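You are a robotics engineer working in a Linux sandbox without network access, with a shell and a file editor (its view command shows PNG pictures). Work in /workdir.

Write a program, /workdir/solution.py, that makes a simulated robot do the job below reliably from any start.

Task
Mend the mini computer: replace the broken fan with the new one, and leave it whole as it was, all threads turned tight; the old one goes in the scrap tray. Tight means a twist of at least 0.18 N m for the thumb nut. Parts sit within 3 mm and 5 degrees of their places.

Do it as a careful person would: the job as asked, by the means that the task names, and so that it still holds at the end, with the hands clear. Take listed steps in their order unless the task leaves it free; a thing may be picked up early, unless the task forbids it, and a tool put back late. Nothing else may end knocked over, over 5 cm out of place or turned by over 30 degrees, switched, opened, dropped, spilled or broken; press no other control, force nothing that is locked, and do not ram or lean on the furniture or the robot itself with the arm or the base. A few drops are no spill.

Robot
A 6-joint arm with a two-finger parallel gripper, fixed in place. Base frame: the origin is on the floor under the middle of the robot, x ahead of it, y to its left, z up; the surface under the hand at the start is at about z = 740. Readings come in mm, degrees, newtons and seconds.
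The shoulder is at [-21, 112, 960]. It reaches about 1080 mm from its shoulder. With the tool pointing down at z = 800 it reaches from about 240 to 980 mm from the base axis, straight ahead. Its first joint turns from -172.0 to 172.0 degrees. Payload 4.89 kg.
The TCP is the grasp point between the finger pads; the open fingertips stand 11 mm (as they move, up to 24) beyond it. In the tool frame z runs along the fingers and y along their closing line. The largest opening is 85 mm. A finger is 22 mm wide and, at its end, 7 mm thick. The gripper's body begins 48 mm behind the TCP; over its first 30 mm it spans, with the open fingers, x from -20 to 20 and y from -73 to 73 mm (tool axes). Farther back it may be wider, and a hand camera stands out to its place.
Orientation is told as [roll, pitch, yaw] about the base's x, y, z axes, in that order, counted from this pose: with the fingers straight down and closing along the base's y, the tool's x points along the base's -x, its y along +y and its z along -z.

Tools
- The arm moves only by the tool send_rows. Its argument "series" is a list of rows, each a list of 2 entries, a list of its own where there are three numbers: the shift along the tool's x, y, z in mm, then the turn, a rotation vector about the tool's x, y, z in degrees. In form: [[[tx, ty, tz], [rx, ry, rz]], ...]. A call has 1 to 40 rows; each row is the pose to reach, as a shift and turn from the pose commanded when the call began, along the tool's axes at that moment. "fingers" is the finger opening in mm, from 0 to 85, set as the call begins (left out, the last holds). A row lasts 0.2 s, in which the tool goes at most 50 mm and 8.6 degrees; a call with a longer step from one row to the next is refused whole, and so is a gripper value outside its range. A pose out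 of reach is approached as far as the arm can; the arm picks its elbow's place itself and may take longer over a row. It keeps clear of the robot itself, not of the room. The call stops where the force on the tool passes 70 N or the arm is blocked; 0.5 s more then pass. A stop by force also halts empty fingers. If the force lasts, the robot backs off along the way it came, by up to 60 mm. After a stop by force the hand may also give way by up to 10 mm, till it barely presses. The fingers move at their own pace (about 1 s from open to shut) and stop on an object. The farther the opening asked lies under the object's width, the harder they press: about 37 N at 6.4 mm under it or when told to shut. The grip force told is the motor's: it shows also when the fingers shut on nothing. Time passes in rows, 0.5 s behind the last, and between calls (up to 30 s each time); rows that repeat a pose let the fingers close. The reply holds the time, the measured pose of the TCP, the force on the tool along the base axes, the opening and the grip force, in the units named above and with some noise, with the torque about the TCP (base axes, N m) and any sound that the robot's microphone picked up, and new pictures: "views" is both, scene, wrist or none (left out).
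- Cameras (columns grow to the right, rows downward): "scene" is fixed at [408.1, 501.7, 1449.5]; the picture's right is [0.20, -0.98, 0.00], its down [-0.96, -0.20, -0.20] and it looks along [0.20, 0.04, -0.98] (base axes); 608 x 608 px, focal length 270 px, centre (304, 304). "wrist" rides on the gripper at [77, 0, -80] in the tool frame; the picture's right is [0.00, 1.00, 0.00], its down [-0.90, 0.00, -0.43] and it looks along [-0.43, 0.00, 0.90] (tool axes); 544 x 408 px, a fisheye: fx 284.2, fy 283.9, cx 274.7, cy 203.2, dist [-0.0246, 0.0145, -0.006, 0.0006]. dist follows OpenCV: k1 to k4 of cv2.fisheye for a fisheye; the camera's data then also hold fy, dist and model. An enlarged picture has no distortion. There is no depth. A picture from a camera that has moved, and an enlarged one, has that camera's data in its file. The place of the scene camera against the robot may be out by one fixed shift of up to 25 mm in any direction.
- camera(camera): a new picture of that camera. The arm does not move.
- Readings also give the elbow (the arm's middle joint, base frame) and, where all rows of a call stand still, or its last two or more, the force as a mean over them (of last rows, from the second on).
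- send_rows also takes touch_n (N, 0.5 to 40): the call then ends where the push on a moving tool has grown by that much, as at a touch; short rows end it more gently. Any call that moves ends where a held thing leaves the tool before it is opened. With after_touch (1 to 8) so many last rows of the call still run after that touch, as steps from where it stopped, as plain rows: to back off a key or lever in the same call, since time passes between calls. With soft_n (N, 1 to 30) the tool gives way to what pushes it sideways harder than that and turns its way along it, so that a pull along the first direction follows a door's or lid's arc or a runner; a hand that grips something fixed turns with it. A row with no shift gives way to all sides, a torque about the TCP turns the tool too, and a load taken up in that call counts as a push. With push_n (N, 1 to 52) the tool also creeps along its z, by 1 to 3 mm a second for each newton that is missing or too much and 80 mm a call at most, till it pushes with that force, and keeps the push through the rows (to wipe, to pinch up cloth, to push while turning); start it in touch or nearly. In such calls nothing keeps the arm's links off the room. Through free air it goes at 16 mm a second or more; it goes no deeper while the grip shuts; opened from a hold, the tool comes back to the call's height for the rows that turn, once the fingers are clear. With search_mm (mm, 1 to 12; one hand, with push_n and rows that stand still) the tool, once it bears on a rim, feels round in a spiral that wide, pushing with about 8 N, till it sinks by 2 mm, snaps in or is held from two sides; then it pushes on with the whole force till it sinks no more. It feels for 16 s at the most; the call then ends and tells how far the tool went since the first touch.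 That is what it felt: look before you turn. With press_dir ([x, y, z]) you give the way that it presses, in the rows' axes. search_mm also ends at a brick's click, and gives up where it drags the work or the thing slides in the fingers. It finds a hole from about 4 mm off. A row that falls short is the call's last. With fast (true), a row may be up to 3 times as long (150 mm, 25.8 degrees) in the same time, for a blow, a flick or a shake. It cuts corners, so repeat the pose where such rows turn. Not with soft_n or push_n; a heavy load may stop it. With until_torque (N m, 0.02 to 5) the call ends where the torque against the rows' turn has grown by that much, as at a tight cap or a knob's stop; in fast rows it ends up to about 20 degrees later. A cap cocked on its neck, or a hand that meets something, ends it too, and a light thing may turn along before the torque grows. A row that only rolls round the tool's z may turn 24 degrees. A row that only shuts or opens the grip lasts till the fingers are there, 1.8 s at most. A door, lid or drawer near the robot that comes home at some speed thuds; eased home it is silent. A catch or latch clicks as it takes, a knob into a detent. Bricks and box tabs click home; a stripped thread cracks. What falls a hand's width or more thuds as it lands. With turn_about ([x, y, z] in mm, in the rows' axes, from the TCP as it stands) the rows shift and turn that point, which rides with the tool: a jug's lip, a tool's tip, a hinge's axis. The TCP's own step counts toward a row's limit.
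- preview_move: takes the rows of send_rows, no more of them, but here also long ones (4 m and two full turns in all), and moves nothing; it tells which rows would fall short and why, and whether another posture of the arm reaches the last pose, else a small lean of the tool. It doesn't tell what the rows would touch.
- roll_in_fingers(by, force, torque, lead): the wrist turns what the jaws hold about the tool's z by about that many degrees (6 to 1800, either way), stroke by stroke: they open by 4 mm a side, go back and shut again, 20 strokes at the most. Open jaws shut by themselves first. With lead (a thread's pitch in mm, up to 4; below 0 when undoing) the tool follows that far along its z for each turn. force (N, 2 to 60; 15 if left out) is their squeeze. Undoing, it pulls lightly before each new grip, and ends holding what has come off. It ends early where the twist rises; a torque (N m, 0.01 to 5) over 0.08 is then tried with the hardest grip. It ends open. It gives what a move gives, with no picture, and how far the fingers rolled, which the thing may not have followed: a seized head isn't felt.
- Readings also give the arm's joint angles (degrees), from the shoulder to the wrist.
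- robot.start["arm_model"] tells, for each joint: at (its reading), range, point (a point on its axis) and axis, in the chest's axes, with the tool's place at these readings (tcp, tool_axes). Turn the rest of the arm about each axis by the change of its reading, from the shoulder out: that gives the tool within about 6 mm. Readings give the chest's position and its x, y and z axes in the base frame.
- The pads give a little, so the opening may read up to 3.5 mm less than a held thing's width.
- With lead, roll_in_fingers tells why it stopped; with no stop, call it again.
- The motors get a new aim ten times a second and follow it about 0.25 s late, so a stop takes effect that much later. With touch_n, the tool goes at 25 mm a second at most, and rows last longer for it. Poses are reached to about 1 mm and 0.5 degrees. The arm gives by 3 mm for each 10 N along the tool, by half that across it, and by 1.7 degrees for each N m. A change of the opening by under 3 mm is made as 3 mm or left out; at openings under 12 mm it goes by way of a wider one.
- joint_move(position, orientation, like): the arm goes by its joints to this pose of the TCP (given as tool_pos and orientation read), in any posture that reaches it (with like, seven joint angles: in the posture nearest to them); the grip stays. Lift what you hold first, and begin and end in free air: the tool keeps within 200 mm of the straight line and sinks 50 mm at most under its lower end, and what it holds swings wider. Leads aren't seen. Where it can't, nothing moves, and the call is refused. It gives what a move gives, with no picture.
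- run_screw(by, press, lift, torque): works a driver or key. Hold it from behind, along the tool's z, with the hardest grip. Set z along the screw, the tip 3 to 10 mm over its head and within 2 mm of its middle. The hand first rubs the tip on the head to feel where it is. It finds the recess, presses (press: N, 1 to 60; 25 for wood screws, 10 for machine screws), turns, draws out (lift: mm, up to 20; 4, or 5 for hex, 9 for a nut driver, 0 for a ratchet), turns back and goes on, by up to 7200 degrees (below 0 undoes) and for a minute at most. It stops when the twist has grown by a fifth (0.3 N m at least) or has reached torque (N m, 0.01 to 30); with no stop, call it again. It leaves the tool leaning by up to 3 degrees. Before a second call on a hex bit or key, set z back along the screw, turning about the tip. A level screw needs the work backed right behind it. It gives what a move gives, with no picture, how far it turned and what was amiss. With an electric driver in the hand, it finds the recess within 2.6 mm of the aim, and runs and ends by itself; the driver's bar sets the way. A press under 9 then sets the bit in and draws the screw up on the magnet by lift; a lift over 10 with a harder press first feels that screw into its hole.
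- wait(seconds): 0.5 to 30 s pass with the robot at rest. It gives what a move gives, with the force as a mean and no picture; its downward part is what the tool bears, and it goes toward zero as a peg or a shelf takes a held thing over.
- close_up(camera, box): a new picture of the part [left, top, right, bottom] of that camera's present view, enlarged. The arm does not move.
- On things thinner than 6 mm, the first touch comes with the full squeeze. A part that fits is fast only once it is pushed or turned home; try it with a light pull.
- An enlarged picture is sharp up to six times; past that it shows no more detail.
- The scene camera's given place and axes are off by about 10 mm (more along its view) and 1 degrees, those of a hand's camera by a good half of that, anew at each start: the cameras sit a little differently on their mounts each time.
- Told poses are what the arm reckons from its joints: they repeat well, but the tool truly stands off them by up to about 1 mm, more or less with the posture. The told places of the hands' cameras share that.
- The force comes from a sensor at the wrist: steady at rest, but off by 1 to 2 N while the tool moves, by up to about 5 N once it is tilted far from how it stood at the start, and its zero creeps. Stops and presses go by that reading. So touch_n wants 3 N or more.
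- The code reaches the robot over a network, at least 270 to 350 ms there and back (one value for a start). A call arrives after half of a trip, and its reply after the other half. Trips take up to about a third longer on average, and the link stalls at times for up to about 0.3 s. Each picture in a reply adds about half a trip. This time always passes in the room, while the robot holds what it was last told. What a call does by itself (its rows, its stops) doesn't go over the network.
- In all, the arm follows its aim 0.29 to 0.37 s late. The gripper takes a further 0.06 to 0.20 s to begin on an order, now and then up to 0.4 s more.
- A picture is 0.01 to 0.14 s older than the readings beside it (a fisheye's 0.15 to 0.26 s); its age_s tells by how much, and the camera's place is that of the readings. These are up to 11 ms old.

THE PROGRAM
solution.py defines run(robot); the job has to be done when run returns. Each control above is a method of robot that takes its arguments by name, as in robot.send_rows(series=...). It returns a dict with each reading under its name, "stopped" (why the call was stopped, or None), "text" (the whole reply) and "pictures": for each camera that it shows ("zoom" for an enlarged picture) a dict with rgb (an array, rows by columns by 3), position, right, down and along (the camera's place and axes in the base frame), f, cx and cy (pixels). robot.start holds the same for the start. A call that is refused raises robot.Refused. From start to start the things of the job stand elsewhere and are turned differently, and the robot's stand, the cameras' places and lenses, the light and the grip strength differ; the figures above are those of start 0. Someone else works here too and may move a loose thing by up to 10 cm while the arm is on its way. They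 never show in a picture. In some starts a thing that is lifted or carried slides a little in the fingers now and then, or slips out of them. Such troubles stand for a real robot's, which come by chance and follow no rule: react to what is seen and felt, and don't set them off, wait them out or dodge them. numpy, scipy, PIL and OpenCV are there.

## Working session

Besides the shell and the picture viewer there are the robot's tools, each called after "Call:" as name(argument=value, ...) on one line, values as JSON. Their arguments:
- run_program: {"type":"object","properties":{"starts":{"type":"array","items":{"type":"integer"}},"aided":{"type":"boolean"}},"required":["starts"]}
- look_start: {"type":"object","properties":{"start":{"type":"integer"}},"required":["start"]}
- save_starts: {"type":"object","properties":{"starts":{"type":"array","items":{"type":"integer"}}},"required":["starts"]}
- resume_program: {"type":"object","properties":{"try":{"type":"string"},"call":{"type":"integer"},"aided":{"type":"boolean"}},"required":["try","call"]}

Start 0 reads:
clock: 0.0
tool_pos: [401.8, 413.9, 1005.6]
orientation: [0.0, 0.0, 0.0]
contact_force: [0.0, 0.0, 0.0]
torque: [0.0, 0.0, 0.0]
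grip_width: 85.2
gripper_force: 0.0
joint angles: [36.0, 7.0, 0.0, 103.0, 110.0, 90.0, 36.0]
elbow: [98.1, 35.9, 1382.3]
chest position: [-0.1, 0.1, 960.1]
chest axes: [[1.0, 0.0, 0.0], [0.0, 1.0, 0.0], [0.0, 0.0, 1.0]]
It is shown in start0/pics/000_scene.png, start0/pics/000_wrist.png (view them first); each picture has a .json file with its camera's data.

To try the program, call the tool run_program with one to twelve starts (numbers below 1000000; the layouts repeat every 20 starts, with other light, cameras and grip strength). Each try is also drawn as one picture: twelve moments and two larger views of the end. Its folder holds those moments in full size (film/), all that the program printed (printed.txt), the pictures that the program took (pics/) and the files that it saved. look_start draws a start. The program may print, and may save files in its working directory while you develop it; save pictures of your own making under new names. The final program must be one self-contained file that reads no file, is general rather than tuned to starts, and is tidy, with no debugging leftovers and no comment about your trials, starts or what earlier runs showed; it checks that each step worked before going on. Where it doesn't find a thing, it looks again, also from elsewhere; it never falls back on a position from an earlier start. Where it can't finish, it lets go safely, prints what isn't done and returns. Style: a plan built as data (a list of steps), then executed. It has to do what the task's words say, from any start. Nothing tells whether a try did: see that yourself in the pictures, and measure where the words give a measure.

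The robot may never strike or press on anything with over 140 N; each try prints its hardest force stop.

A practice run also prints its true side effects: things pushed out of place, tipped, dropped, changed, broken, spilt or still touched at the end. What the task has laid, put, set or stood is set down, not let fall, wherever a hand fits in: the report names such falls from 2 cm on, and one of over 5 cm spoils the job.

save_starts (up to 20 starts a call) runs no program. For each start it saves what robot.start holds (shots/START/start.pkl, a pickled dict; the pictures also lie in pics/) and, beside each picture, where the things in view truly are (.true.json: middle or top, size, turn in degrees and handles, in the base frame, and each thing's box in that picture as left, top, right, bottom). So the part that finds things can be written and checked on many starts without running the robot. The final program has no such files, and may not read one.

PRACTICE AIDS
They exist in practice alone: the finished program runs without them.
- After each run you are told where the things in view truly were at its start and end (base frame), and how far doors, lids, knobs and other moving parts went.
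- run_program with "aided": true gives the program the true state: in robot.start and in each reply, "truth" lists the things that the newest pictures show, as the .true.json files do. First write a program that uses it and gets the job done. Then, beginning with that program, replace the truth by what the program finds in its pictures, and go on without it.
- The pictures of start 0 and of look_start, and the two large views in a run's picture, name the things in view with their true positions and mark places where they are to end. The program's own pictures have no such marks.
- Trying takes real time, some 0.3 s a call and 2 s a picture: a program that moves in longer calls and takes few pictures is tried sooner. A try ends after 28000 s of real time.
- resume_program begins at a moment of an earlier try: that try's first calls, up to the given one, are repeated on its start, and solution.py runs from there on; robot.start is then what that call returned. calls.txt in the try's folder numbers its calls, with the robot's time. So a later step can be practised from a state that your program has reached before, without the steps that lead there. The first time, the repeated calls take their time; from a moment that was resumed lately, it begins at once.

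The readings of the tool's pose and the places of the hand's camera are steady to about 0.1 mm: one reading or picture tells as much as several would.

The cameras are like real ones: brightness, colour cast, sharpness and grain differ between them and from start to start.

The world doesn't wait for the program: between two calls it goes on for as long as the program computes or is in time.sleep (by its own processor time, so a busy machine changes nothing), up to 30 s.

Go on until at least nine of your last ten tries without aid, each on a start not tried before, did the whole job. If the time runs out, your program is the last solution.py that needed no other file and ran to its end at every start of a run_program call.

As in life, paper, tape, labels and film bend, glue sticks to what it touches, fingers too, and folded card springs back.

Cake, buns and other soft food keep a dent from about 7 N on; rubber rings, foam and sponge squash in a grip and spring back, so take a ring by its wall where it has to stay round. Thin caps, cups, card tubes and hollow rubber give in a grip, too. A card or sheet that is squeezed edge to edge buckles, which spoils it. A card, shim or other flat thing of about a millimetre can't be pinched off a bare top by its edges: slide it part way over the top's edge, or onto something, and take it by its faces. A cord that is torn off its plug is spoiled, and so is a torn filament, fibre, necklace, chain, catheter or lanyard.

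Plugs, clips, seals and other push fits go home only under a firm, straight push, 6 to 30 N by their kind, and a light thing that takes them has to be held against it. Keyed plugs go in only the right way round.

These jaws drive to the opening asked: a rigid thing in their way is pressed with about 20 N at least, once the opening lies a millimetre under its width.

```bash
cd /workdir; ls -laR . | head -50; cat start0/pics/*.json; nproc; free -g; python3 -c "import cv2, scipy, numpy; print(cv2.__version__, scipy.__version__, numpy.__version__)"
```

```text
.:
total 16
drwxr-xr-x  4 agent agent 4096 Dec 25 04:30 .
drwxr-xr-x 22 root  root  4096 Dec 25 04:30 ..
drwxr-xr-x  2 agent agent 4096 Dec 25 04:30 pics
drwxr-xr-x  3 agent agent 4096 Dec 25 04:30 start0

./pics:
total 8
drwxr-xr-x 2 agent agent 4096 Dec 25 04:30 .
drwxr-xr-x 4 agent agent 4096 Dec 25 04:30 ..

./start0:
total 12
drwxr-xr-x 3 agent agent 4096 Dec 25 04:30 .
drwxr-xr-x 4 agent agent 4096 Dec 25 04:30 ..
drwxr-xr-x 2 agent agent 4096 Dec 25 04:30 pics

./start0/pics:
total 788
drwxr-xr-x 2 agent agent   4096 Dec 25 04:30 .
drwxr-xr-x 3 agent agent   4096 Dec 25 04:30 ..
-rw-r--r-- 1 agent agent    195 Jan  1  1970 000_scene.json
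-rw-r--r-- 1 agent agent 518635 Jan  1  1970 000_scene.png
-rw-r--r-- 1 agent agent    269 Jan  1  1970 000_wrist.json
-rw-r--r-- 1 agent agent 267655 Jan  1  1970 000_wrist.png
{"position": [408.1, 501.7, 1449.5], "right": [0.202, -0.9794, 0.0], "down": [-0.9587, -0.1977, -0.2047], "along": [0.2004, 0.0413, -0.9788], "f": 269.8, "cx": 304.0, "cy": 304.0, "age_s": 0.074}{"position": [325.4, 415.5, 1084.8], "right": [0.0003, 1.0, -0.0002], "down": [0.903, -0.0002, 0.4295], "along": [0.4295, -0.0003, -0.903], "f": 284.2, "cx": 274.7, "cy": 203.2, "fy": 283.9, "dist": [-0.0246, 0.0145, -0.006, 0.0006], "model": "fisheye", "age_s": 0.191}2
               total        used        free      shared  buff/cache   available
Mem:               3           0           3           0           0           3
Swap:              0           0           0
4.12.0 1.16.1 2.3.5
```

View /workdir/start0/pics/000_scene.png

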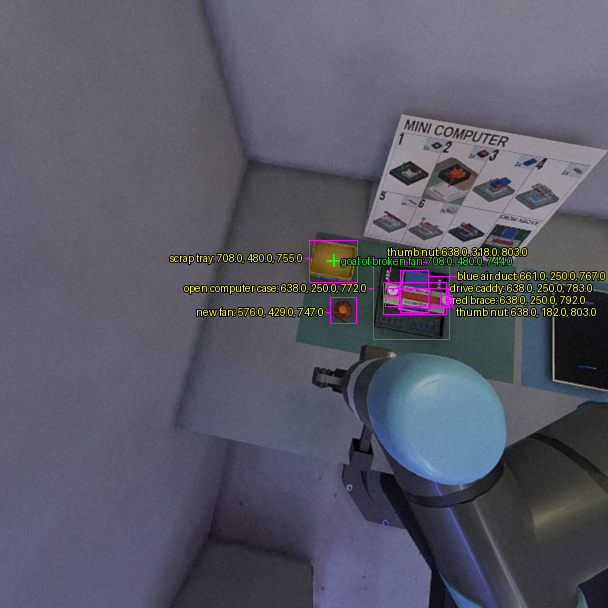

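View /workdir/start0/pics/000_wrist.png

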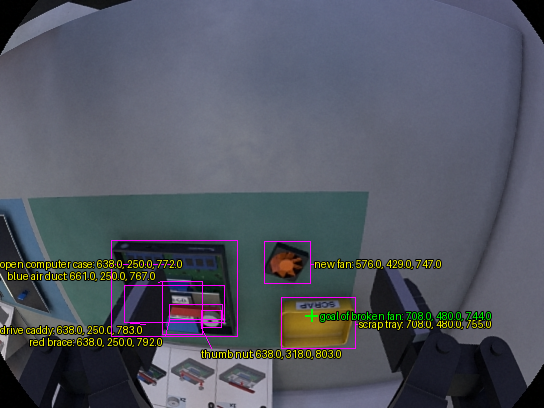

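Call:
save_starts(starts=[0,1,2,3,4,5,6,7,8,9,10,11,12,13,14,15,16,17,18,19])

```text
shots/0: start.pkl, pics/000_scene.true.json, pics/000_wrist.true.json
shots/1: start.pkl, pics/000_scene.true.json, pics/000_wrist.true.json
shots/2: start.pkl, pics/000_scene.true.json, pics/000_wrist.true.json
shots/3: start.pkl, pics/000_scene.true.json, pics/000_wrist.true.json
shots/4: start.pkl, pics/000_scene.true.json, pics/000_wrist.true.json
shots/5: start.pkl, pics/000_scene.true.json, pics/000_wrist.true.json
shots/6: start.pkl, pics/000_scene.true.json, pics/000_wrist.true.json
shots/7: start.pkl, pics/000_scene.true.json, pics/000_wrist.true.json
shots/8: start.pkl, pics/000_scene.true.json, pics/000_wrist.true.json
shots/9: start.pkl, pics/000_scene.true.json, pics/000_wrist.true.json
shots/10: start.pkl, pics/000_scene.true.json, pics/000_wrist.true.json
shots/11: start.pkl, pics/000_scene.true.json, pics/000_wrist.true.json
shots/12: start.pkl, pics/000_scene.true.json, pics/000_wrist.true.json
shots/13: start.pkl, pics/000_scene.true.json, pics/000_wrist.true.json
shots/14: start.pkl, pics/000_scene.true.json, pics/000_wrist.true.json
shots/15: start.pkl, pics/000_scene.true.json, pics/000_wrist.true.json
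shots/16: start.pkl, pics/000_scene.true.json, pics/000_wrist.true.json
shots/17: start.pkl, pics/000_scene.true.json, pics/000_wrist.true.json
shots/18: start.pkl, pics/000_scene.true.json, pics/000_wrist.true.json
shots/19: start.pkl, pics/000_scene.true.json, pics/000_wrist.true.json
```

```bash
cd /workdir; ls shots/0 shots/0/pics; cat shots/0/pics/*.true.json; python3 -c "
import pickle
s=pickle.load(open('shots/0/start.pkl','rb'))
for k,v in s.items():
    if k=='pictures':
        for c,p in v.items(): print(c,{a:(b if a!='rgb' else b.shape) for a,b in p.items()})
    else: print(k,v)
"
```

```text
shots/0:
pics
start.pkl

shots/0/pics:
000_scene.json
000_scene.png
000_scene.true.json
000_wrist.json
000_wrist.png
000_wrist.true.json
{"time_s": 0.0, "things": [{"name": "new fan", "centre": [576.0, 429.0, 747.0], "size": [50.0, 50.0, 15.0], "yaw": 66.0, "tilt": 0, "foot_top_z": [740.0, 755.0], "box": [330, 297, 356, 323]}, {"name": "drive caddy", "centre": [638.0, 250.0, 783.0], "size": [160.0, 56.0, 12.0], "yaw": -90.0, "tilt": 0, "foot_top_z": [777.0, 788.0], "box": [383, 282, 446, 314]}, {"name": "red brace", "centre": [638.0, 250.0, 792.0], "size": [160.0, 18.0, 8.0], "yaw": -90.0, "tilt": 0, "foot_top_z": [788.0, 796.0], "box": [385, 288, 448, 306]}, {"name": "blue air duct", "centre": [661.0, 250.0, 767.0], "size": [59.0, 104.0, 18.0], "yaw": -90.0, "tilt": 0, "foot_top_z": [758.0, 776.0], "box": [400, 270, 428, 312]}, {"name": "thumb nut", "centre": [638.0, 318.0, 803.0], "size": [26.0, 26.0, 14.0], "yaw": -90.0, "tilt": 0, "foot_top_z": [796.0, 810.0], "box": [387, 285, 398, 296]}, {"name": "thumb nut", "centre": [638.0, 182.0, 803.0], "size": [26.0, 26.0, 14.0], "yaw": -90.0, "tilt": 0, "foot_top_z": [796.0, 810.0], "box": [440, 295, 452, 306]}, {"name":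 "scrap tray", "top": [708.0, 480.0, 744.0], "size": [114.0, 94.0], "yaw": -90.0}, {"name": "open computer case", "centre": [638.0, 250.0, 772.0], "size": [180.0, 180.0, 64.0], "yaw": -90.0, "tilt": 0, "foot_top_z": [740.0, 804.0], "box": [373, 262, 449, 339]}, {"name": "scrap tray", "centre": [708.0, 480.0, 755.0], "size": [120.0, 100.0, 30.0], "yaw": -90.0, "tilt": 0, "foot_top_z": [740.0, 770.0], "box": [309, 240, 357, 282]}]}{"time_s": 0.0, "things": [{"name": "new fan", "centre": [576.0, 429.0, 747.0], "size": [50.0, 50.0, 15.0], "yaw": 66.0, "tilt": 0, "foot_top_z": [740.0, 755.0], "box": [264, 241, 310, 283]}, {"name": "drive caddy", "centre": [638.0, 250.0, 783.0], "size": [160.0, 56.0, 12.0], "yaw": -90.0, "tilt": 0, "foot_top_z": [777.0, 788.0], "box": [124, 285, 224, 322]}, {"name": "red brace", "centre": [638.0, 250.0, 792.0], "size": [160.0, 18.0, 8.0], "yaw": -90.0, "tilt": 0, "foot_top_z": [788.0, 796.0], "box": [169, 304, 222, 319]}, {"name": "blue air duct", "centre": [661.0, 250.0, 767.0], "size": [59.0, 104.0, 18.0], "yaw": -90.0, "tilt": 0, "foot_top_z": [758.0, 776.0], "box": [162, 281, 202, 334]}, {"name": "thumb nut", "centre": [638.0, 318.0, 803.0], "size": [26.0, 26.0, 14.0], "yaw": -90.0, "tilt": 0, "foot_top_z": [796.0, 810.0], "box": [201, 310, 221, 327]}, {"name": "thumb nut", "centre": [638.0, 182.0, 803.0], "size": [26.0, 26.0, 14.0], "yaw": -90.0, "tilt": 0, "foot_top_z": [796.0, 810.0]}, {"name": "scrap tray", "top": [708.0, 480.0, 744.0], "size": [114.0, 94.0], "yaw": -90.0}, {"name": "open computer case", "centre": [638.0, 250.0, 772.0], "size": [180.0, 180.0, 64.0], "yaw": -90.0, "tilt": 0, "foot_top_z": [740.0, 804.0], "box": [111, 240, 237, 336]}, {"name": "scrap tray", "centre": [708.0, 480.0, 755.0], "size": [120.0, 100.0, 30.0], "yaw":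 -90.0, "tilt": 0, "foot_top_z": [740.0, 770.0], "box": [281, 297, 355, 348]}]}stopped None
text clock: 0.0
tool_pos: [401.8, 413.9, 1005.6]
orientation: [0.0, 0.0, 0.0]
contact_force: [0.0, 0.0, 0.0]
torque: [0.0, 0.0, 0.0]
grip_width: 85.2
gripper_force: 0.0
joint angles: [36.0, 7.0, 0.0, 103.0, 110.0, 90.0, 36.0]
elbow: [98.1, 35.9, 1382.3]
chest position: [-0.1, 0.1, 960.1]
chest axes: [[1.0, 0.0, 0.0], [0.0, 1.0, 0.0], [0.0, 0.0, 1.0]]
clock 0.0
tool_pos [401.8, 413.9, 1005.6]
orientation [0.0, 0.0, 0.0]
contact_force [0.0, 0.0, 0.0]
torque [0.0, 0.0, 0.0]
grip_width 85.2
gripper_force 0.0
joint angles [36.0, 7.0, 0.0, 103.0, 110.0, 90.0, 36.0]
elbow [98.1, 35.9, 1382.3]
chest position [-0.1, 0.1, 960.1]
chest axes [[1.0, 0.0, 0.0], [0.0, 1.0, 0.0], [0.0, 0.0, 1.0]]
scene {'position': array([ 408.1,  501.7, 1449.5]), 'right': array([ 0.202 , -0.9794,  0.    ]), 'down': array([-0.9587, -0.1977, -0.2047]), 'along': array([ 0.2004,  0.0413, -0.9788]), 'f': 269.8, 'cx': 304.0, 'cy': 304.0, 'age_s': 0.074, 'rgb': (608, 608, 3)}
wrist {'position': array([ 325.4,  415.5, 1084.8]), 'right': array([ 3.e-04,  1.e+00, -2.e-04]), 'down': array([ 9.030e-01, -2.000e-04,  4.295e-01]), 'along': array([ 4.295e-01, -3.000e-04, -9.030e-01]), 'f': 284.2, 'cx': 274.7, 'cy': 203.2, 'fy': 283.9, 'dist': array([-0.0246,  0.0145, -0.006 ,  0.0006]), 'model': 'fisheye', 'age_s': 0.191, 'rgb': (408, 544, 3)}
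arm_model {'at': [35.98, 6.97, 0.0, 103.02, 109.96, 90.0, 35.96], 'range': [[-170.0, 170.0], [-95.0, 112.0], [0.0, 0.0], [2.0, 164.0], [-66.0, 273.0], [-170.0, 170.0], [-175.0, 175.0]], 'point': [[60.0, 0.0, 0.0], [-21.1, 111.7, 0.0], [-21.1, 111.7, 0.0], [97.6, 36.0, 421.9], [395.7, 252.4, 287.8], [321.1, 355.2, 287.8], [402.0, 413.9, 187.8]], 'axis': [[0.0, 0.0, 1.0], [-0.5875, 0.8092, 0.0], [0.0, 0.0, 0.0], [-0.5875, 0.8092, 0.0], [0.5875, -0.8092, 0.0], [-0.8092, -0.5875, 0.0006], [-0.0005, -0.0003, -1.0]], 'slides': [False, False, False, False, False, False, False], 'tcp': [401.9, 413.8, 45.7], 'tool_axes': [[-1.0, -0.0003, 0.0005], [-0.0003, 1.0, -0.0003], [-0.0005, -0.0003, -1.0]]}
```

```bash
cd /workdir; cat > tools_mont.py <<'E'
import sys,cv2,numpy as np
def mont(files,out,cols,scale=1.0):
    ims=[cv2.imread(f) for f in files]
    h=max(i.shape[0] for i in ims); w=max(i.shape[1] for i in ims)
    rows=(len(ims)+cols-1)//cols
    M=np.zeros((rows*h,cols*w,3),np.uint8)
    for k,i in enumerate(ims):
        i=i.copy()
        cv2.putText(i,files[k][-28:],(4,14),0,0.45,(0,255,255),1)
        M[k//cols*h:k//cols*h+i.shape[0],k%cols*w:k%cols*w+i.shape[1]]=i
    if scale!=1: M=cv2.resize(M,None,fx=scale,fy=scale,interpolation=cv2.INTER_AREA)
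    cv2.imwrite(out,M)
if __name__=='__main__':
    mont(sys.argv[4:],sys.argv[1],int(sys.argv[2]),float(sys.argv[3]))
E
python3 tools_mont.py m1.png 4 0.75 shots/{0,1,2,3,4,5,6,7,8,9,10,11}/pics/000_scene.png
python3 tools_mont.py m2.png 4 0.75 shots/{12,13,14,15,16,17,18,19}/pics/000_scene.png
python3 - <<'E'
import json,pickle
for s in range(20):
    st=pickle.load(open(f'shots/{s}/start.pkl','rb'))
    print(s,st['tool_pos'],st['orientation'],st['pictures']['scene']['position'],round(st['pictures']['scene']['f']), st.get('chest position'))
E
```

```text
0 [401.8, 413.9, 1005.6] [0.0, 0.0, 0.0] [ 408.1  501.7 1449.5] 270 [-0.1, 0.1, 960.1]
1 [509.5, 261.8, 1085.8] [-0.1, 0.0, 0.0] [ 253.2  487.7 1310. ] 227 [-0.0, 0.1, 959.9]
2 [556.5, -68.2, 1078.5] [0.0, 0.0, 0.1] [ 230.9  627.1 1457.7] 295 [-0.0, -0.1, 960.1]
3 [387.2, 307.9, 1084.6] [0.0, 0.0, 0.0] [  84.3  635.9 1313.5] 306 [-0.1, 0.1, 960.1]
4 [315.3, 516.0, 980.7] [0.0, 0.0, 0.0] [  69.  -466.2 1318.8] 309 [0.1, 0.1, 960.0]
5 [299.6, 572.5, 1018.4] [0.0, 0.0, 0.1] [ 397.7  491.2 1289.7] 228 [0.2, -0.1, 960.1]
6 [523.7, 200.2, 1045.7] [0.0, 0.0, 0.0] [  68.2  489.5 1454.6] 274 [-0.1, -0.2, 959.9]
7 [557.9, -55.4, 1085.7] [0.0, 0.0, 0.1] [ 243.6  481.3 1302.3] 300 [-0.2, 0.0, 959.9]
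8 [456.1, 400.4, 1009.1] [0.0, -0.1, 0.0] [  78.6  491.4 1302.1] 281 [-0.1, 0.1, 960.2]
9 [208.9, 443.9, 1048.1] [0.0, 0.0, 0.0] [ 397.3  641.1 1449.8] 272 [0.1, 0.1, 960.1]
10 [443.5, 255.2, 1084.5] [0.0, 0.0, -0.1] [  78.7  638.6 1303.1] 286 [0.0, 0.2, 959.9]
11 [590.6, 75.1, 1073.2] [0.0, 0.1, 0.1] [  76.3 -469.7 1329.2] 247 [-0.2, -0.0, 960.0]
12 [242.0, 486.5, 1008.5] [0.0, 0.1, 0.1] [ 412.  -612.6 1480.6] 309 [0.0, -0.1, 960.1]
13 [157.6, 505.0, 1044.2] [0.0, 0.0, -0.1] [  66.7  638.4 1294.2] 307 [0.0, 0.1, 959.9]
14 [168.2, 506.2, 997.4] [0.0, 0.1, 0.0] [  68.9  629.9 1299.7] 267 [-0.2, 0.1, 959.9]
15 [560.3, -5.7, 1069.9] [0.0, 0.1, 0.0] [  73.5  628.5 1464.3] 280 [0.2, -0.0, 960.0]
16 [423.0, 469.3, 1074.8] [0.0, 0.0, 0.0] [  57.7 -466.1 1308.8] 283 [0.1, -0.0, 960.0]
17 [559.6, 38.5, 1020.2] [0.0, 0.0, -0.1] [  82.8  635.9 1310.5] 302 [0.0, -0.1, 960.0]
18 [559.5, 30.4, 1022.8] [0.2, -0.1, -0.5] [ 415.   480.6 1297. ] 289 [-0.0, -0.1, 959.9]
19 [286.2, 477.5, 1085.7] [0.0, 0.0, 0.0] [ 397.9  489.2 1450.2] 300 [-0.0, -0.0, 960.0]
```

View /workdir/m1.png

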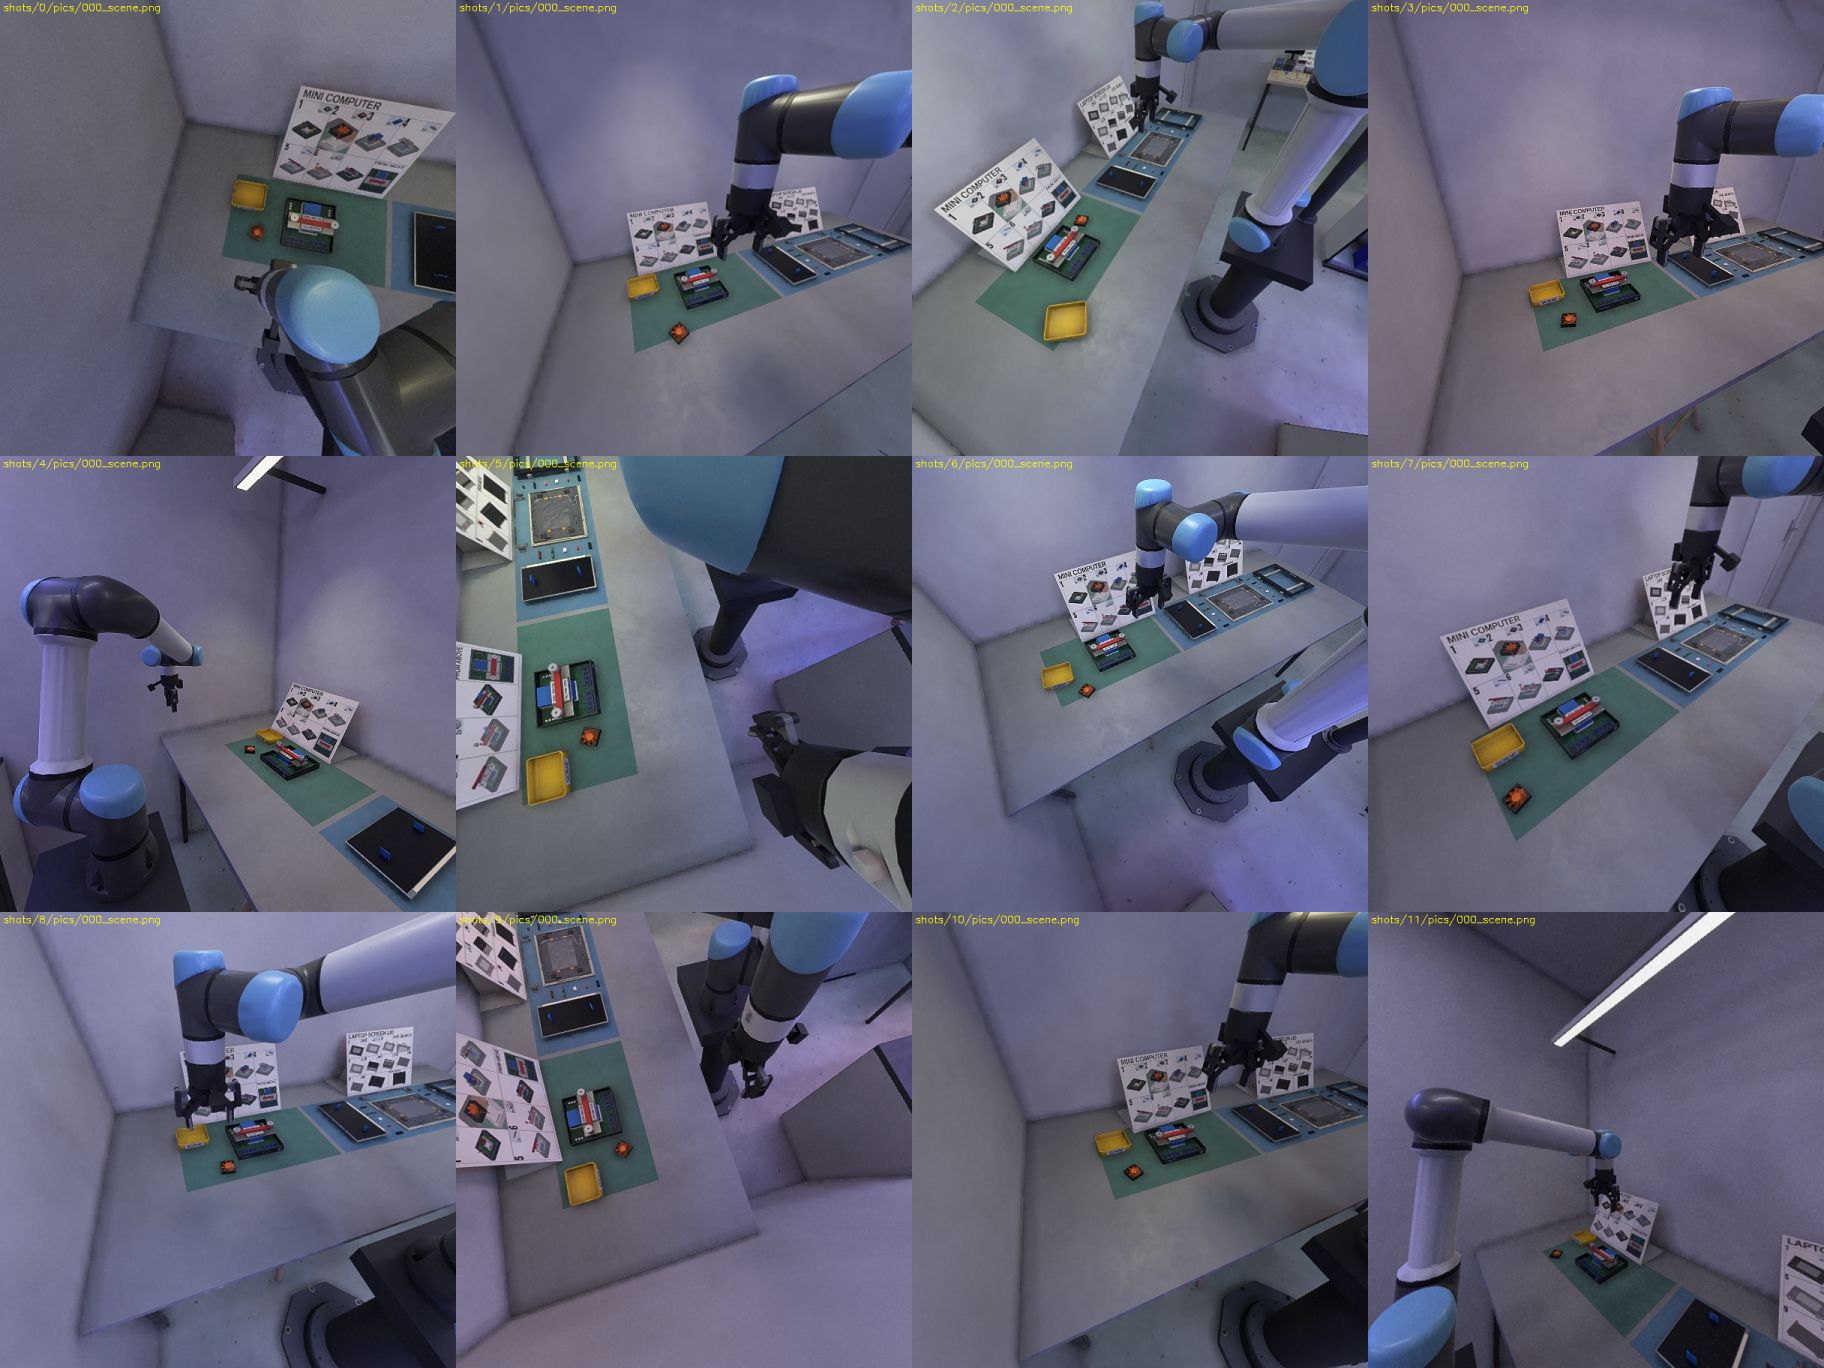

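```bash
cd /workdir; python3 - <<'E'
import json,pickle
for s in range(20):
    d={}
    for c in ['scene','wrist']:
        for t in json.load(open(f'shots/{s}/pics/000_{c}.true.json'))['things']:
            if 'centre' in t: d[(t['name'],tuple(t['centre']))]=t
    print(s, '; '.join(f"{k[0].split()[-1]} {[int(x) for x in t['centre']]} {[int(x) for x in t['size']]} {int(t['yaw'])}" for k,t in sorted(d.items())))
E
```

```text
0 duct [661, 250, 767] [59, 104, 18] -90; caddy [638, 250, 783] [160, 56, 12] -90; fan [576, 429, 747] [50, 50, 15] 66; case [638, 250, 772] [180, 180, 64] -90; brace [638, 250, 792] [160, 18, 8] -90; tray [708, 480, 755] [120, 100, 30] -90; nut [638, 182, 803] [26, 26, 14] -90; nut [638, 318, 803] [26, 26, 14] -90
1 duct [761, 250, 767] [59, 104, 18] -90; caddy [738, 250, 783] [160, 56, 12] -90; fan [576, 396, 747] [50, 50, 15] -157; case [738, 250, 772] [180, 180, 64] -90; brace [738, 250, 792] [160, 18, 8] -90; nut [738, 182, 803] [26, 26, 14] -90; nut [738, 318, 803] [26, 26, 14] -90
2 duct [711, 350, 767] [59, 104, 18] -90; caddy [688, 350, 783] [160, 56, 12] -90; panel [678, -105, 765] [268, 158, 22] 0; fan [732, 200, 747] [50, 50, 15] -163; brace [688, 350, 792] [160, 18, 8] -90; nut [688, 282, 803] [26, 26, 14] -90; nut [688, 418, 803] [26, 26, 14] -90
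3 duct [761, 300, 767] [59, 104, 18] -90; caddy [738, 300, 783] [160, 56, 12] -90; fan [650, 489, 747] [50, 50, 15] 70; brace [738, 300, 792] [160, 18, 8] -90; nut [738, 232, 803] [26, 26, 14] -90; nut [738, 368, 803] [26, 26, 14] -90
4 duct [761, 200, 767] [59, 104, 18] -90; caddy [738, 200, 783] [160, 56, 12] -90; fan [647, 373, 747] [50, 50, 15] 57; brace [738, 200, 792] [160, 18, 8] -90; nut [738, 132, 803] [26, 26, 14] -90; nut [738, 268, 803] [26, 26, 14] -90
5 duct [761, 300, 767] [59, 104, 18] -90; caddy [738, 300, 783] [160, 56, 12] -90; fan [686, 452, 747] [50, 50, 15] -114; brace [738, 300, 792] [160, 18, 8] -90; nut [738, 232, 803] [26, 26, 14] -90; nut [738, 368, 803] [26, 26, 14] -90
6 duct [711, 300, 767] [59, 104, 18] -90; caddy [688, 300, 783] [160, 56, 12] -90; leaflet [902, 183, 873] [420, 193, 265] -89; fan [536, 475, 747] [50, 50, 15] 120; case [688, 300, 772] [180, 180, 64] -90; brace [688, 300, 792] [160, 18, 8] -90; nut [688, 232, 803] [26, 26, 14] -90; nut [688, 368, 803] [26, 26, 14] -90
7 duct [661, 250, 767] [59, 104, 18] -90; caddy [638, 250, 783] [160, 56, 12] -90; panel [628, -205, 765] [268, 158, 22] 0; fan [547, 501, 747] [50, 50, 15] 105; brace [638, 250, 792] [160, 18, 8] -90; nut [638, 182, 803] [26, 26, 14] -90; nut [638, 318, 803] [26, 26, 14] -90
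8 duct [661, 200, 767] [59, 104, 18] -90; caddy [638, 200, 783] [160, 56, 12] -90; fan [524, 338, 747] [50, 50, 15] -100; case [638, 200, 772] [180, 180, 64] -90; brace [638, 200, 792] [160, 18, 8] -90; tray [708, 430, 755] [120, 100, 30] -90; nut [638, 132, 803] [26, 26, 14] -90; nut [638, 268, 803] [26, 26, 14] -90
9 duct [661, 300, 767] [59, 104, 18] -90; caddy [638, 300, 783] [160, 56, 12] -90; fan [559, 450, 747] [50, 50, 15] -140; brace [638, 300, 792] [160, 18, 8] -90; nut [638, 232, 803] [26, 26, 14] -90; nut [638, 368, 803] [26, 26, 14] -90
10 duct [661, 250, 767] [59, 104, 18] -90; caddy [638, 250, 783] [160, 56, 12] -90; fan [547, 451, 747] [50, 50, 15] -69; case [638, 250, 772] [180, 180, 64] -90; brace [638, 250, 792] [160, 18, 8] -90; nut [638, 182, 803] [26, 26, 14] -90; nut [638, 318, 803] [26, 26, 14] -90
11 duct [711, 200, 767] [59, 104, 18] -90; caddy [688, 200, 783] [160, 56, 12] -90; fan [560, 406, 747] [50, 50, 15] 36; case [688, 200, 772] [180, 180, 64] -90; brace [688, 200, 792] [160, 18, 8] -90; nut [688, 132, 803] [26, 26, 14] -90; nut [688, 268, 803] [26, 26, 14] -90
12 duct [661, 350, 767] [59, 104, 18] -90; caddy [638, 350, 783] [160, 56, 12] -90; fan [556, 574, 747] [50, 50, 15] -108; brace [638, 350, 792] [160, 18, 8] -90; nut [638, 282, 803] [26, 26, 14] -90; nut [638, 418, 803] [26, 26, 14] -90
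13 duct [661, 250, 767] [59, 104, 18] -90; caddy [638, 250, 783] [160, 56, 12] -90; fan [635, 635, 747] [50, 50, 15] -84; brace [638, 250, 792] [160, 18, 8] -90; nut [638, 182, 803] [26, 26, 14] -90; nut [638, 318, 803] [26, 26, 14] -90
14 duct [661, 350, 767] [59, 104, 18] -90; caddy [638, 350, 783] [160, 56, 12] -90; fan [522, 544, 747] [50, 50, 15] -133; brace [638, 350, 792] [160, 18, 8] -90; nut [638, 282, 803] [26, 26, 14] -90; nut [638, 418, 803] [26, 26, 14] -90
15 duct [661, 300, 767] [59, 104, 18] -90; caddy [638, 300, 783] [160, 56, 12] -90; panel [628, -155, 765] [268, 158, 22] 0; fan [512, 618, 747] [50, 50, 15] -23; brace [638, 300, 792] [160, 18, 8] -90; nut [638, 232, 803] [26, 26, 14] -90; nut [638, 368, 803] [26, 26, 14] -90
16 duct [761, 250, 767] [59, 104, 18] -90; caddy [738, 250, 783] [160, 56, 12] -90; fan [625, 544, 747] [50, 50, 15] 162; brace [738, 250, 792] [160, 18, 8] -90; nut [738, 182, 803] [26, 26, 14] -90; nut [738, 318, 803] [26, 26, 14] -90
17 duct [661, 350, 767] [59, 104, 18] -90; caddy [638, 350, 783] [160, 56, 12] -90; panel [628, -105, 765] [268, 158, 22] 0; fan [571, 546, 747] [50, 50, 15] 129; case [638, 350, 772] [180, 180, 64] -90; brace [638, 350, 792] [160, 18, 8] -90; nut [638, 282, 803] [26, 26, 14] -90; nut [638, 418, 803] [26, 26, 14] -90
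18 duct [661, 200, 767] [59, 104, 18] -90; caddy [638, 200, 783] [160, 56, 12] -90; leaflet [889, 238, 873] [420, 193, 265] -89; panel [628, -255, 765] [268, 158, 22] 0; fan [472, 412, 747] [50, 50, 15] -49; case [638, 200, 772] [180, 180, 64] -90; brace [638, 200, 792] [160, 18, 8] -90; nut [638, 132, 803] [26, 26, 14] -90; nut [638, 268, 803] [26, 26, 14] -90
19 duct [661, 200, 767] [59, 104, 18] -90; caddy [638, 200, 783] [160, 56, 12] -90; fan [550, 519, 747] [50, 50, 15] 164; brace [638, 200, 792] [160, 18, 8] -90; nut [638, 132, 803] [26, 26, 14] -90; nut [638, 268, 803] [26, 26, 14] -90
```

```bash
cd /workdir; mkdir -p dev; cat > dev/base.py <<'E'
import numpy as np, cv2, pickle, math
from scipy.spatial.transform import Rotation as Rot
R0 = np.diag([-1.0, 1.0, -1.0])
def rot_of(o):
    return Rot.from_euler('xyz', o, degrees=True).as_matrix() @ R0
class Arm:
    def __init__(s, robot):
        s.r = robot; s.last = robot.start
        s.p = np.array(robot.start['tool_pos'], float); s.R = rot_of(robot.start['orientation'])
    def rows(s, poses):
        return [[list(map(float, s.R.T @ (p - s.p))), list(map(float, Rot.from_matrix(s.R.T @ R).as_rotvec(degrees=True)))] for p, R in poses]
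    def go(s, p, o=None, step=45, hold=1, **kw):
        p = np.array(p, float); R = s.R if o is None else rot_of(o)
        rv = Rot.from_matrix(s.R.T @ R).as_rotvec(degrees=True)
        n = max(1, math.ceil(np.linalg.norm(p - s.p) / step), math.ceil(np.linalg.norm(rv) / 8.0))
        poses = [(s.p + (p - s.p) * k / n, s.R @ Rot.from_rotvec(rv * k / n, degrees=True).as_matrix()) for k in range(1, n + 1)]
        poses += [poses[-1]] * hold
        rep = s.r.send_rows(series=s.rows(poses), **kw)
        s.last = rep
        if rep['stopped']:
            s.p = np.array(rep['tool_pos'], float); s.R = rot_of(rep['orientation'])
        else:
            s.p, s.R = p, R
        return rep
def show(tag, rep):
    print('---', tag, '|', rep['text'].replace('\n', ' | '))
E
cat dev/base.py > solution.py; cat >> solution.py <<'E'
def run(robot):
    print([m for m in dir(robot) if not m.startswith('_')])
    a = Arm(robot)
    show('a', a.go([560, 250, 1000], [0,0,0], views='wrist'))
    show('b', a.go([700, 230, 1020], [0,-35,0], views='wrist'))
    show('z', robot.close_up(camera='wrist', box=[100, 50, 450, 330]))
    show('c', a.go([638, 250, 900], [0,0,0], views='wrist'))
    show('z', robot.close_up(camera='wrist', box=[150, 60, 400, 310]))
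    show('d', a.go([690, 250, 880], [0,25,0], views='wrist'))
    show('z', robot.close_up(camera='wrist', box=[150, 60, 400, 310]))
    show('e', a.go([638, 250, 880], [0,0,90], views='wrist'))
    show('z', robot.close_up(camera='wrist', box=[150, 60, 400, 310]))
    show('e', a.go([576, 429, 830], [0,0,0], views='wrist'))
    show('z', robot.close_up(camera='wrist', box=[200, 100, 350, 250]))
E
```

```text
(no output)
```

Call:
run_program(starts=[0], aided=true)

```text
start 0: the program ran to its end; ended at 21 s after 11 calls; force stops 0; side effects: none; picture: runs/002_start0/film.png
truly, at the start (base frame, mm): new fan middle [576.0, 429.0, 747.0], turned 66.0 degrees; drive caddy middle [638.0, 250.0, 783.0], turned -90.0 degrees; red brace middle [638.0, 250.0, 792.0], turned -90.0 degrees; blue air duct middle [661.0, 250.0, 767.0], turned -90.0 degrees; thumb nut middle [638.0, 318.0, 803.0], turned -90.0 degrees; thumb nut middle [638.0, 182.0, 803.0], turned -90.0 degrees; scrap tray top [708.0, 480.0, 744.0], turned -90.0 degrees; open computer case middle [638.0, 250.0, 772.0], turned -90.0 degrees; scrap tray middle [708.0, 480.0, 755.0], turned -90.0 degrees
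truly, at the end (base frame, mm): new fan middle [576.0, 429.0, 747.0], turned 66.0 degrees; drive caddy middle [638.0, 250.0, 783.0], turned -90.0 degrees; red brace middle [638.0, 250.0, 792.0], turned -90.0 degrees; blue air duct middle [661.0, 250.0, 767.0], turned -90.0 degrees; thumb nut middle [638.0, 318.0, 803.0], turned -90.0 degrees; thumb nut middle [638.0, 182.0, 803.0], turned -90.0 degrees; scrap tray top [708.0, 480.0, 744.0], turned -90.0 degrees; scrap tray middle [708.0, 480.0, 755.0], turned -90.0 degrees; open computer case middle [638.0, 250.0, 772.0], turned -90.0 degrees; mini computer leaflet middle [897.0, 192.0, 873.0], turned -91.0 degrees

--- b | clock: 4.7 | tool_pos: [700.1, 230.0, 1020.5] | orientation: [-0.2, -34.9, 0.1] | contact_force: [-1.7, -0.3, -0.6] | torque: [0.05, -0.24, 0.09] | grip_width: 85.2 | gripper_force: 0.0 | joint angles: [10.6, 16.3, 0.0, 105.3, 156.0, 96.1, 8.6] | elbow: [175.9, 29.0, 1368.1] | joints allow a turn about the tool's z of: [160.0, -180.0] | chest position: [-0.1, 0.1, 960.1] | chest axes: [[1.0, 0.0, 0.0], [0.0, 1.0, 0.0], [0.0, 0.0, 1.0]]
--- z | 1.17 times; it has an f, cx and cy of its own
--- c | clock: 7.8 | tool_pos: [638.1, 249.9, 899.9] | orientation: [-0.2, -0.2, 0.1] | contact_force: [0.4, 0.3, -0.1] | torque: [-0.04, 0.05, 0.02] | grip_width: 85.2 | gripper_force: 0.1 | joint angles: [11.2, 25.0, 0.0, 96.3, 121.5, 90.2, 11.1] | elbow: [234.9, 42.1, 1344.9] | joints allow a turn about the tool's z of: [160.0, -180.0] | chest position: [0.0, 0.1, 960.1] | chest axes: [[1.0, 0.0, 0.0], [0.0, 1.0, 0.0], [0.0, 0.0, 1.0]]
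--- z | 1.82 times; it has an f, cx and cy of its own
--- d | clock: 10.6 | tool_pos: [690.1, 250.3, 880.0] | orientation: [0.0, 24.9, 0.1] | contact_force: [2.5, 0.4, 0.0] | torque: [-0.08, 0.29, -0.01] | grip_width: 85.2 | gripper_force: 0.1 | joint angles: [8.9, 44.6, 0.0, 63.5, 83.4, 86.4, 8.0] | elbow: [354.0, 52.8, 1263.0] | joints allow a turn about the tool's z of: [160.0, -180.0] | chest position: [-0.1, 0.1, 960.1] | chest axes: [[1.0, 0.0, 0.0], [0.0, 1.0, 0.0], [0.0, 0.0, 1.0]]
--- z | 1.82 times; it has an f, cx and cy of its own
--- e | clock: 15.0 | tool_pos: [637.7, 250.0, 880.4] | orientation: [0.0, -0.2, 89.9] | contact_force: [0.6, -0.1, 0.2] | torque: [-0.01, 0.08, 0.01] | grip_width: 85.2 | gripper_force: 0.1 | joint angles: [11.1, 26.4, 0.0, 97.4, 123.9, 89.9, -78.8] | elbow: [244.1, 43.1, 1341.0] | joints allow a turn about the tool's z of: [250.0, -90.0] | chest position: [-0.1, 0.1, 960.1] | chest axes: [[1.0, 0.0, 0.0], [0.0, 1.0, 0.0], [0.0, 0.0, 1.0]]
--- z | 1.82 times; it has an f, cx and cy of its own
--- e | clock: 19.5 | tool_pos: [575.7, 429.0, 829.9] | orientation: [0.1, 0.0, -0.1] | contact_force: [0.6, -0.4, -0.3] | torque: [0.06, 0.08, 0.01] | grip_width: 85.2 | gripper_force: 0.1 | joint angles: [28.2, 35.0, 0.0, 92.0, 127.1, 89.9, 28.3] | elbow: [271.8, 120.9, 1308.0] | joints allow a turn about the tool's z of: [140.0, -200.0] | chest position: [-0.1, 0.1, 960.1] | chest axes: [[1.0, 0.0001, 0.0], [-0.0001, 1.0, 0.0], [0.0, 0.0, 1.0]]
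--- z | 3.36 times; it has an f, cx and cy of its own
```

```bash
cd /workdir; ls -R runs/002_start0; head -c 1500 runs/002_start0/printed.txt; cat runs/002_start0/calls.txt | cut -c1-200; cd runs/002_start0/pics; python3 ../../../tools_mont.py ../../../m1.png 3 1 *wrist.png;  python3 ../../../tools_mont.py ../../../m2.png 3 1 *zoom.png; cat *zoom.json
```

```text
runs/002_start0:
calls.txt
film
film.png
pics
printed.txt
solution.py

runs/002_start0/film:
00_0s.png
01_0s.png
02_5s.png
03_5s.png
04_5s.png
05_11s.png
06_11s.png
07_16s.png
08_16s.png
09_16s.png
10_21s.png
11_21s.png

runs/002_start0/pics:
000_scene.json
000_scene.png
000_wrist.json
000_wrist.png
001_wrist.json
001_wrist.png
002_wrist.json
002_wrist.png
003_zoom.json
003_zoom.png
005_wrist.json
005_wrist.png
006_zoom.json
006_zoom.png
007_wrist.json
007_wrist.png
009_zoom.json
009_zoom.png
010_wrist.json
010_wrist.png
011_zoom.json
011_zoom.png
013_wrist.json
013_wrist.png
014_zoom.json
014_zoom.png
['Refused', 'start']
--- a | clock: 2.3 | tool_pos: [560.2, 249.4, 999.9] | orientation: [0.0, 0.1, 0.0] | contact_force: [0.2, 0.2, 0.2] | torque: [-0.07, 0.01, 0.02] | grip_width: 85.2 | gripper_force: 0.0 | joint angles: [12.7, 10.2, 0.0, 100.1, 110.3, 90.0, 12.6] | elbow: [131.9, 23.2, 1378.1] | joints allow a turn about the tool's z of: [160.0, -180.0] | chest position: [-0.1, 0.1, 960.1] | chest axes: [[1.0, -0.0001, 0.0], [0.0001, 1.0, 0.0], [0.0, 0.0, 1.0]]
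--- b | clock: 4.7 | tool_pos: [700.1, 230.0, 1020.5] | orientation: [-0.2, -34.9, 0.1] | contact_force: [-1.7, -0.3, -0.6] | torque: [0.05, -0.24, 0.09] | grip_width: 85.2 | gripper_force: 0.0 | joint angles: [10.6, 16.3, 0.0, 105.3, 156.0, 96.1, 8.6] | elbow: [175.9, 29.0, 1368.1] | joints allow a turn about the tool's z of: [160.0, -180.0] | chest position: [-0.1, 0.1, 960.1] | chest axes: [[1.0, 0.0, 0.0], [0.0, 1.0, 0.0], [0.0, 0.0, 1.0]]
--- z | 1.17 times; it has an f, cx and cy of its own
--- c | clock: 7.8 | tool_pos: [638.1, 249.9, 899.9] | orientation: [-0.2, -0.2, 0.1] | contact_force: [0.4, 0.3, -0.1] | torque: [-0.04, 0.05, 0.02] | grip_width: 85.2 | gripper_force: 0.1 | joint angles: [11.2, 25.0, 0.0, 96.3, 121.5, 90.2, 11.1] | elbow: [234.9, 42.1, 1344.9] | joints allow a turn about the tool's z of: [160.0, -180.0] | chest position: [0.0, 0.1, 960.1] | chest axes: [[1.0, 0.0, 0.0], [0.0, 1.0, 0.0], [0.0, 0.0, 1.0]]
--- z | 1.82 times; it has an f, cx and cy of its own
--- d | clock: 10.6 | tool_pos:1 2.3 s send_rows
2 4.7 s send_rows
3 5.3 s close_up
4 7.8 s send_rows
5 8.3 s close_up
6 10.6 s send_rows
7 11.1 s close_up
8 15.0 s send_rows
9 15.6 s close_up
10 19.5 s send_rows
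11 20.2 s close_up
{"position": [591.6, 231.8, 1040.8], "right": [-0.0001, 1.0, -0.0025], "down": [0.4942, 0.0022, 0.8693], "along": [0.8693, -0.0012, -0.4942], "f": 331.7, "cx": 271.2, "cy": 296.7, "age_s": 0.194}{"position": [561.4, 251.5, 978.6], "right": [-0.0003, 1.0, -0.0028], "down": [0.901, 0.0015, 0.4338], "along": [0.4338, -0.0024, -0.901], "f": 516.8, "cx": 271.1, "cy": 317.1, "age_s": 0.188}{"position": [654.4, 252.0, 983.9], "right": [-0.002, 1.0, -0.0008], "down": [0.9999, 0.002, 0.0107], "along": [0.0107, -0.0009, -0.9999], "f": 516.8, "cx": 271.1, "cy": 317.1, "age_s": 0.187}{"position": [637.9, 174.6, 959.2], "right": [-1.0, 0.0039, -0.0002], "down": [0.0033, 0.9017, 0.4323], "along": [0.0019, 0.4323, -0.9017], "f": 516.8, "cx": 271.1, "cy": 317.1, "age_s": 0.182}{"position": [499.1, 430.7, 908.8], "right": [0.0021, 1.0, 0.0023], "down": [0.9028, -0.0029, 0.43], "along": [0.43, 0.0012, -0.9028], "f": 955.7, "cx": 270.7, "cy": 377.6, "age_s": 0.177}
```

View /workdir/m1.png

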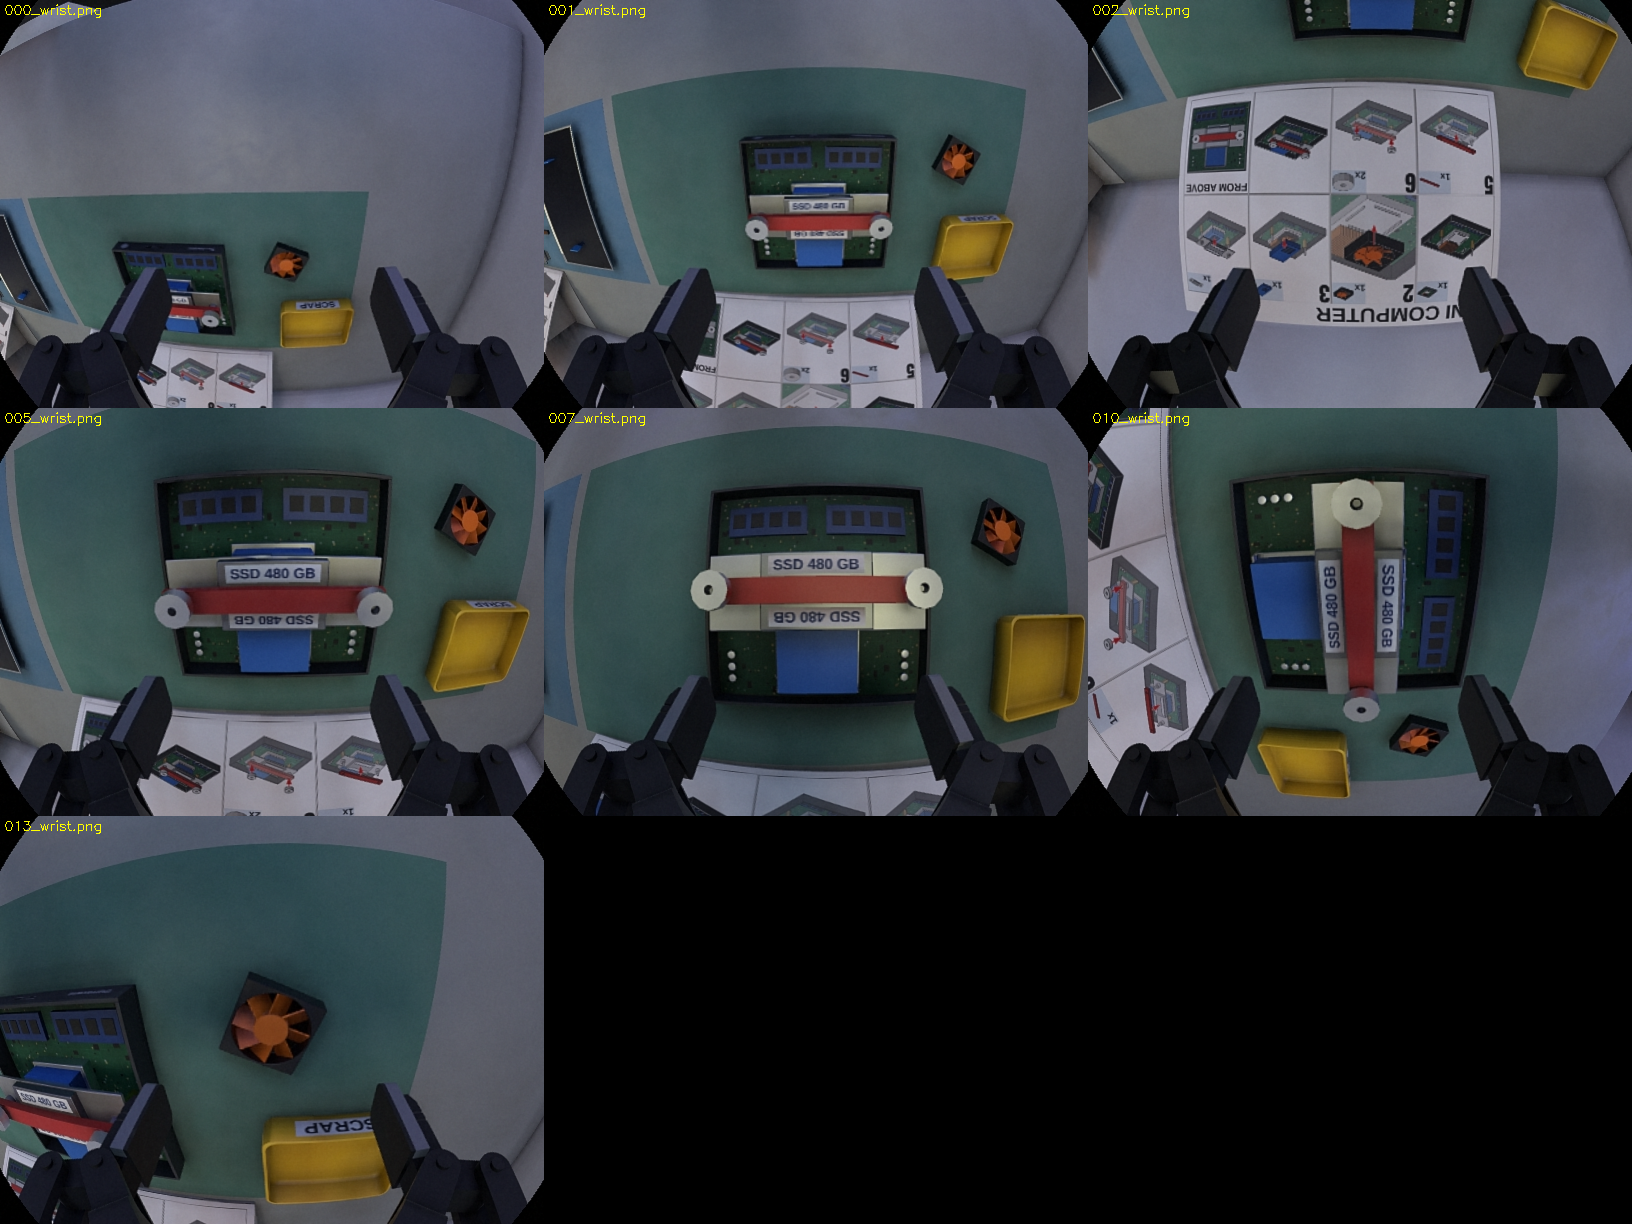

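```bash
cd /workdir; cat dev/base.py > solution.py; cat >> solution.py <<'E'
def run(robot):
    a = Arm(robot)
    a.go([560, 250, 1000], [0,0,0])
    a.go([700, 230, 1020], [0,-35,0], views='wrist')
    for box in ([335,200,410,285],[240,195,330,285],[160,195,245,280],[90,195,170,280],[325,90,410,195],[240,90,330,195],[160,90,245,195],[90,90,170,195]):
        p = robot.close_up(camera='wrist', box=box)['pictures']['zoom']
    a.go([560, 250, 1000], [0,0,0])
    a.go([690, 250, 880], [0,25,0], views='wrist')
    robot.close_up(camera='wrist', box=[140, 70, 410, 310])
    robot.close_up(camera='wrist', box=[140, 150, 200, 210])
    a.go([638, 250, 860], [0,0,90], views='wrist')
    a.go([638, 320, 830], [0,-25,90], views='wrist')
    robot.close_up(camera='wrist', box=[150, 60, 400, 310])
    a.go([638, 250, 880], [0,0,0])
    a.go([638, 250, 840], [0,-30,0], views='wrist')
    robot.close_up(camera='wrist', box=[150, 60, 400, 310])
E
```

```text
(no output)
```

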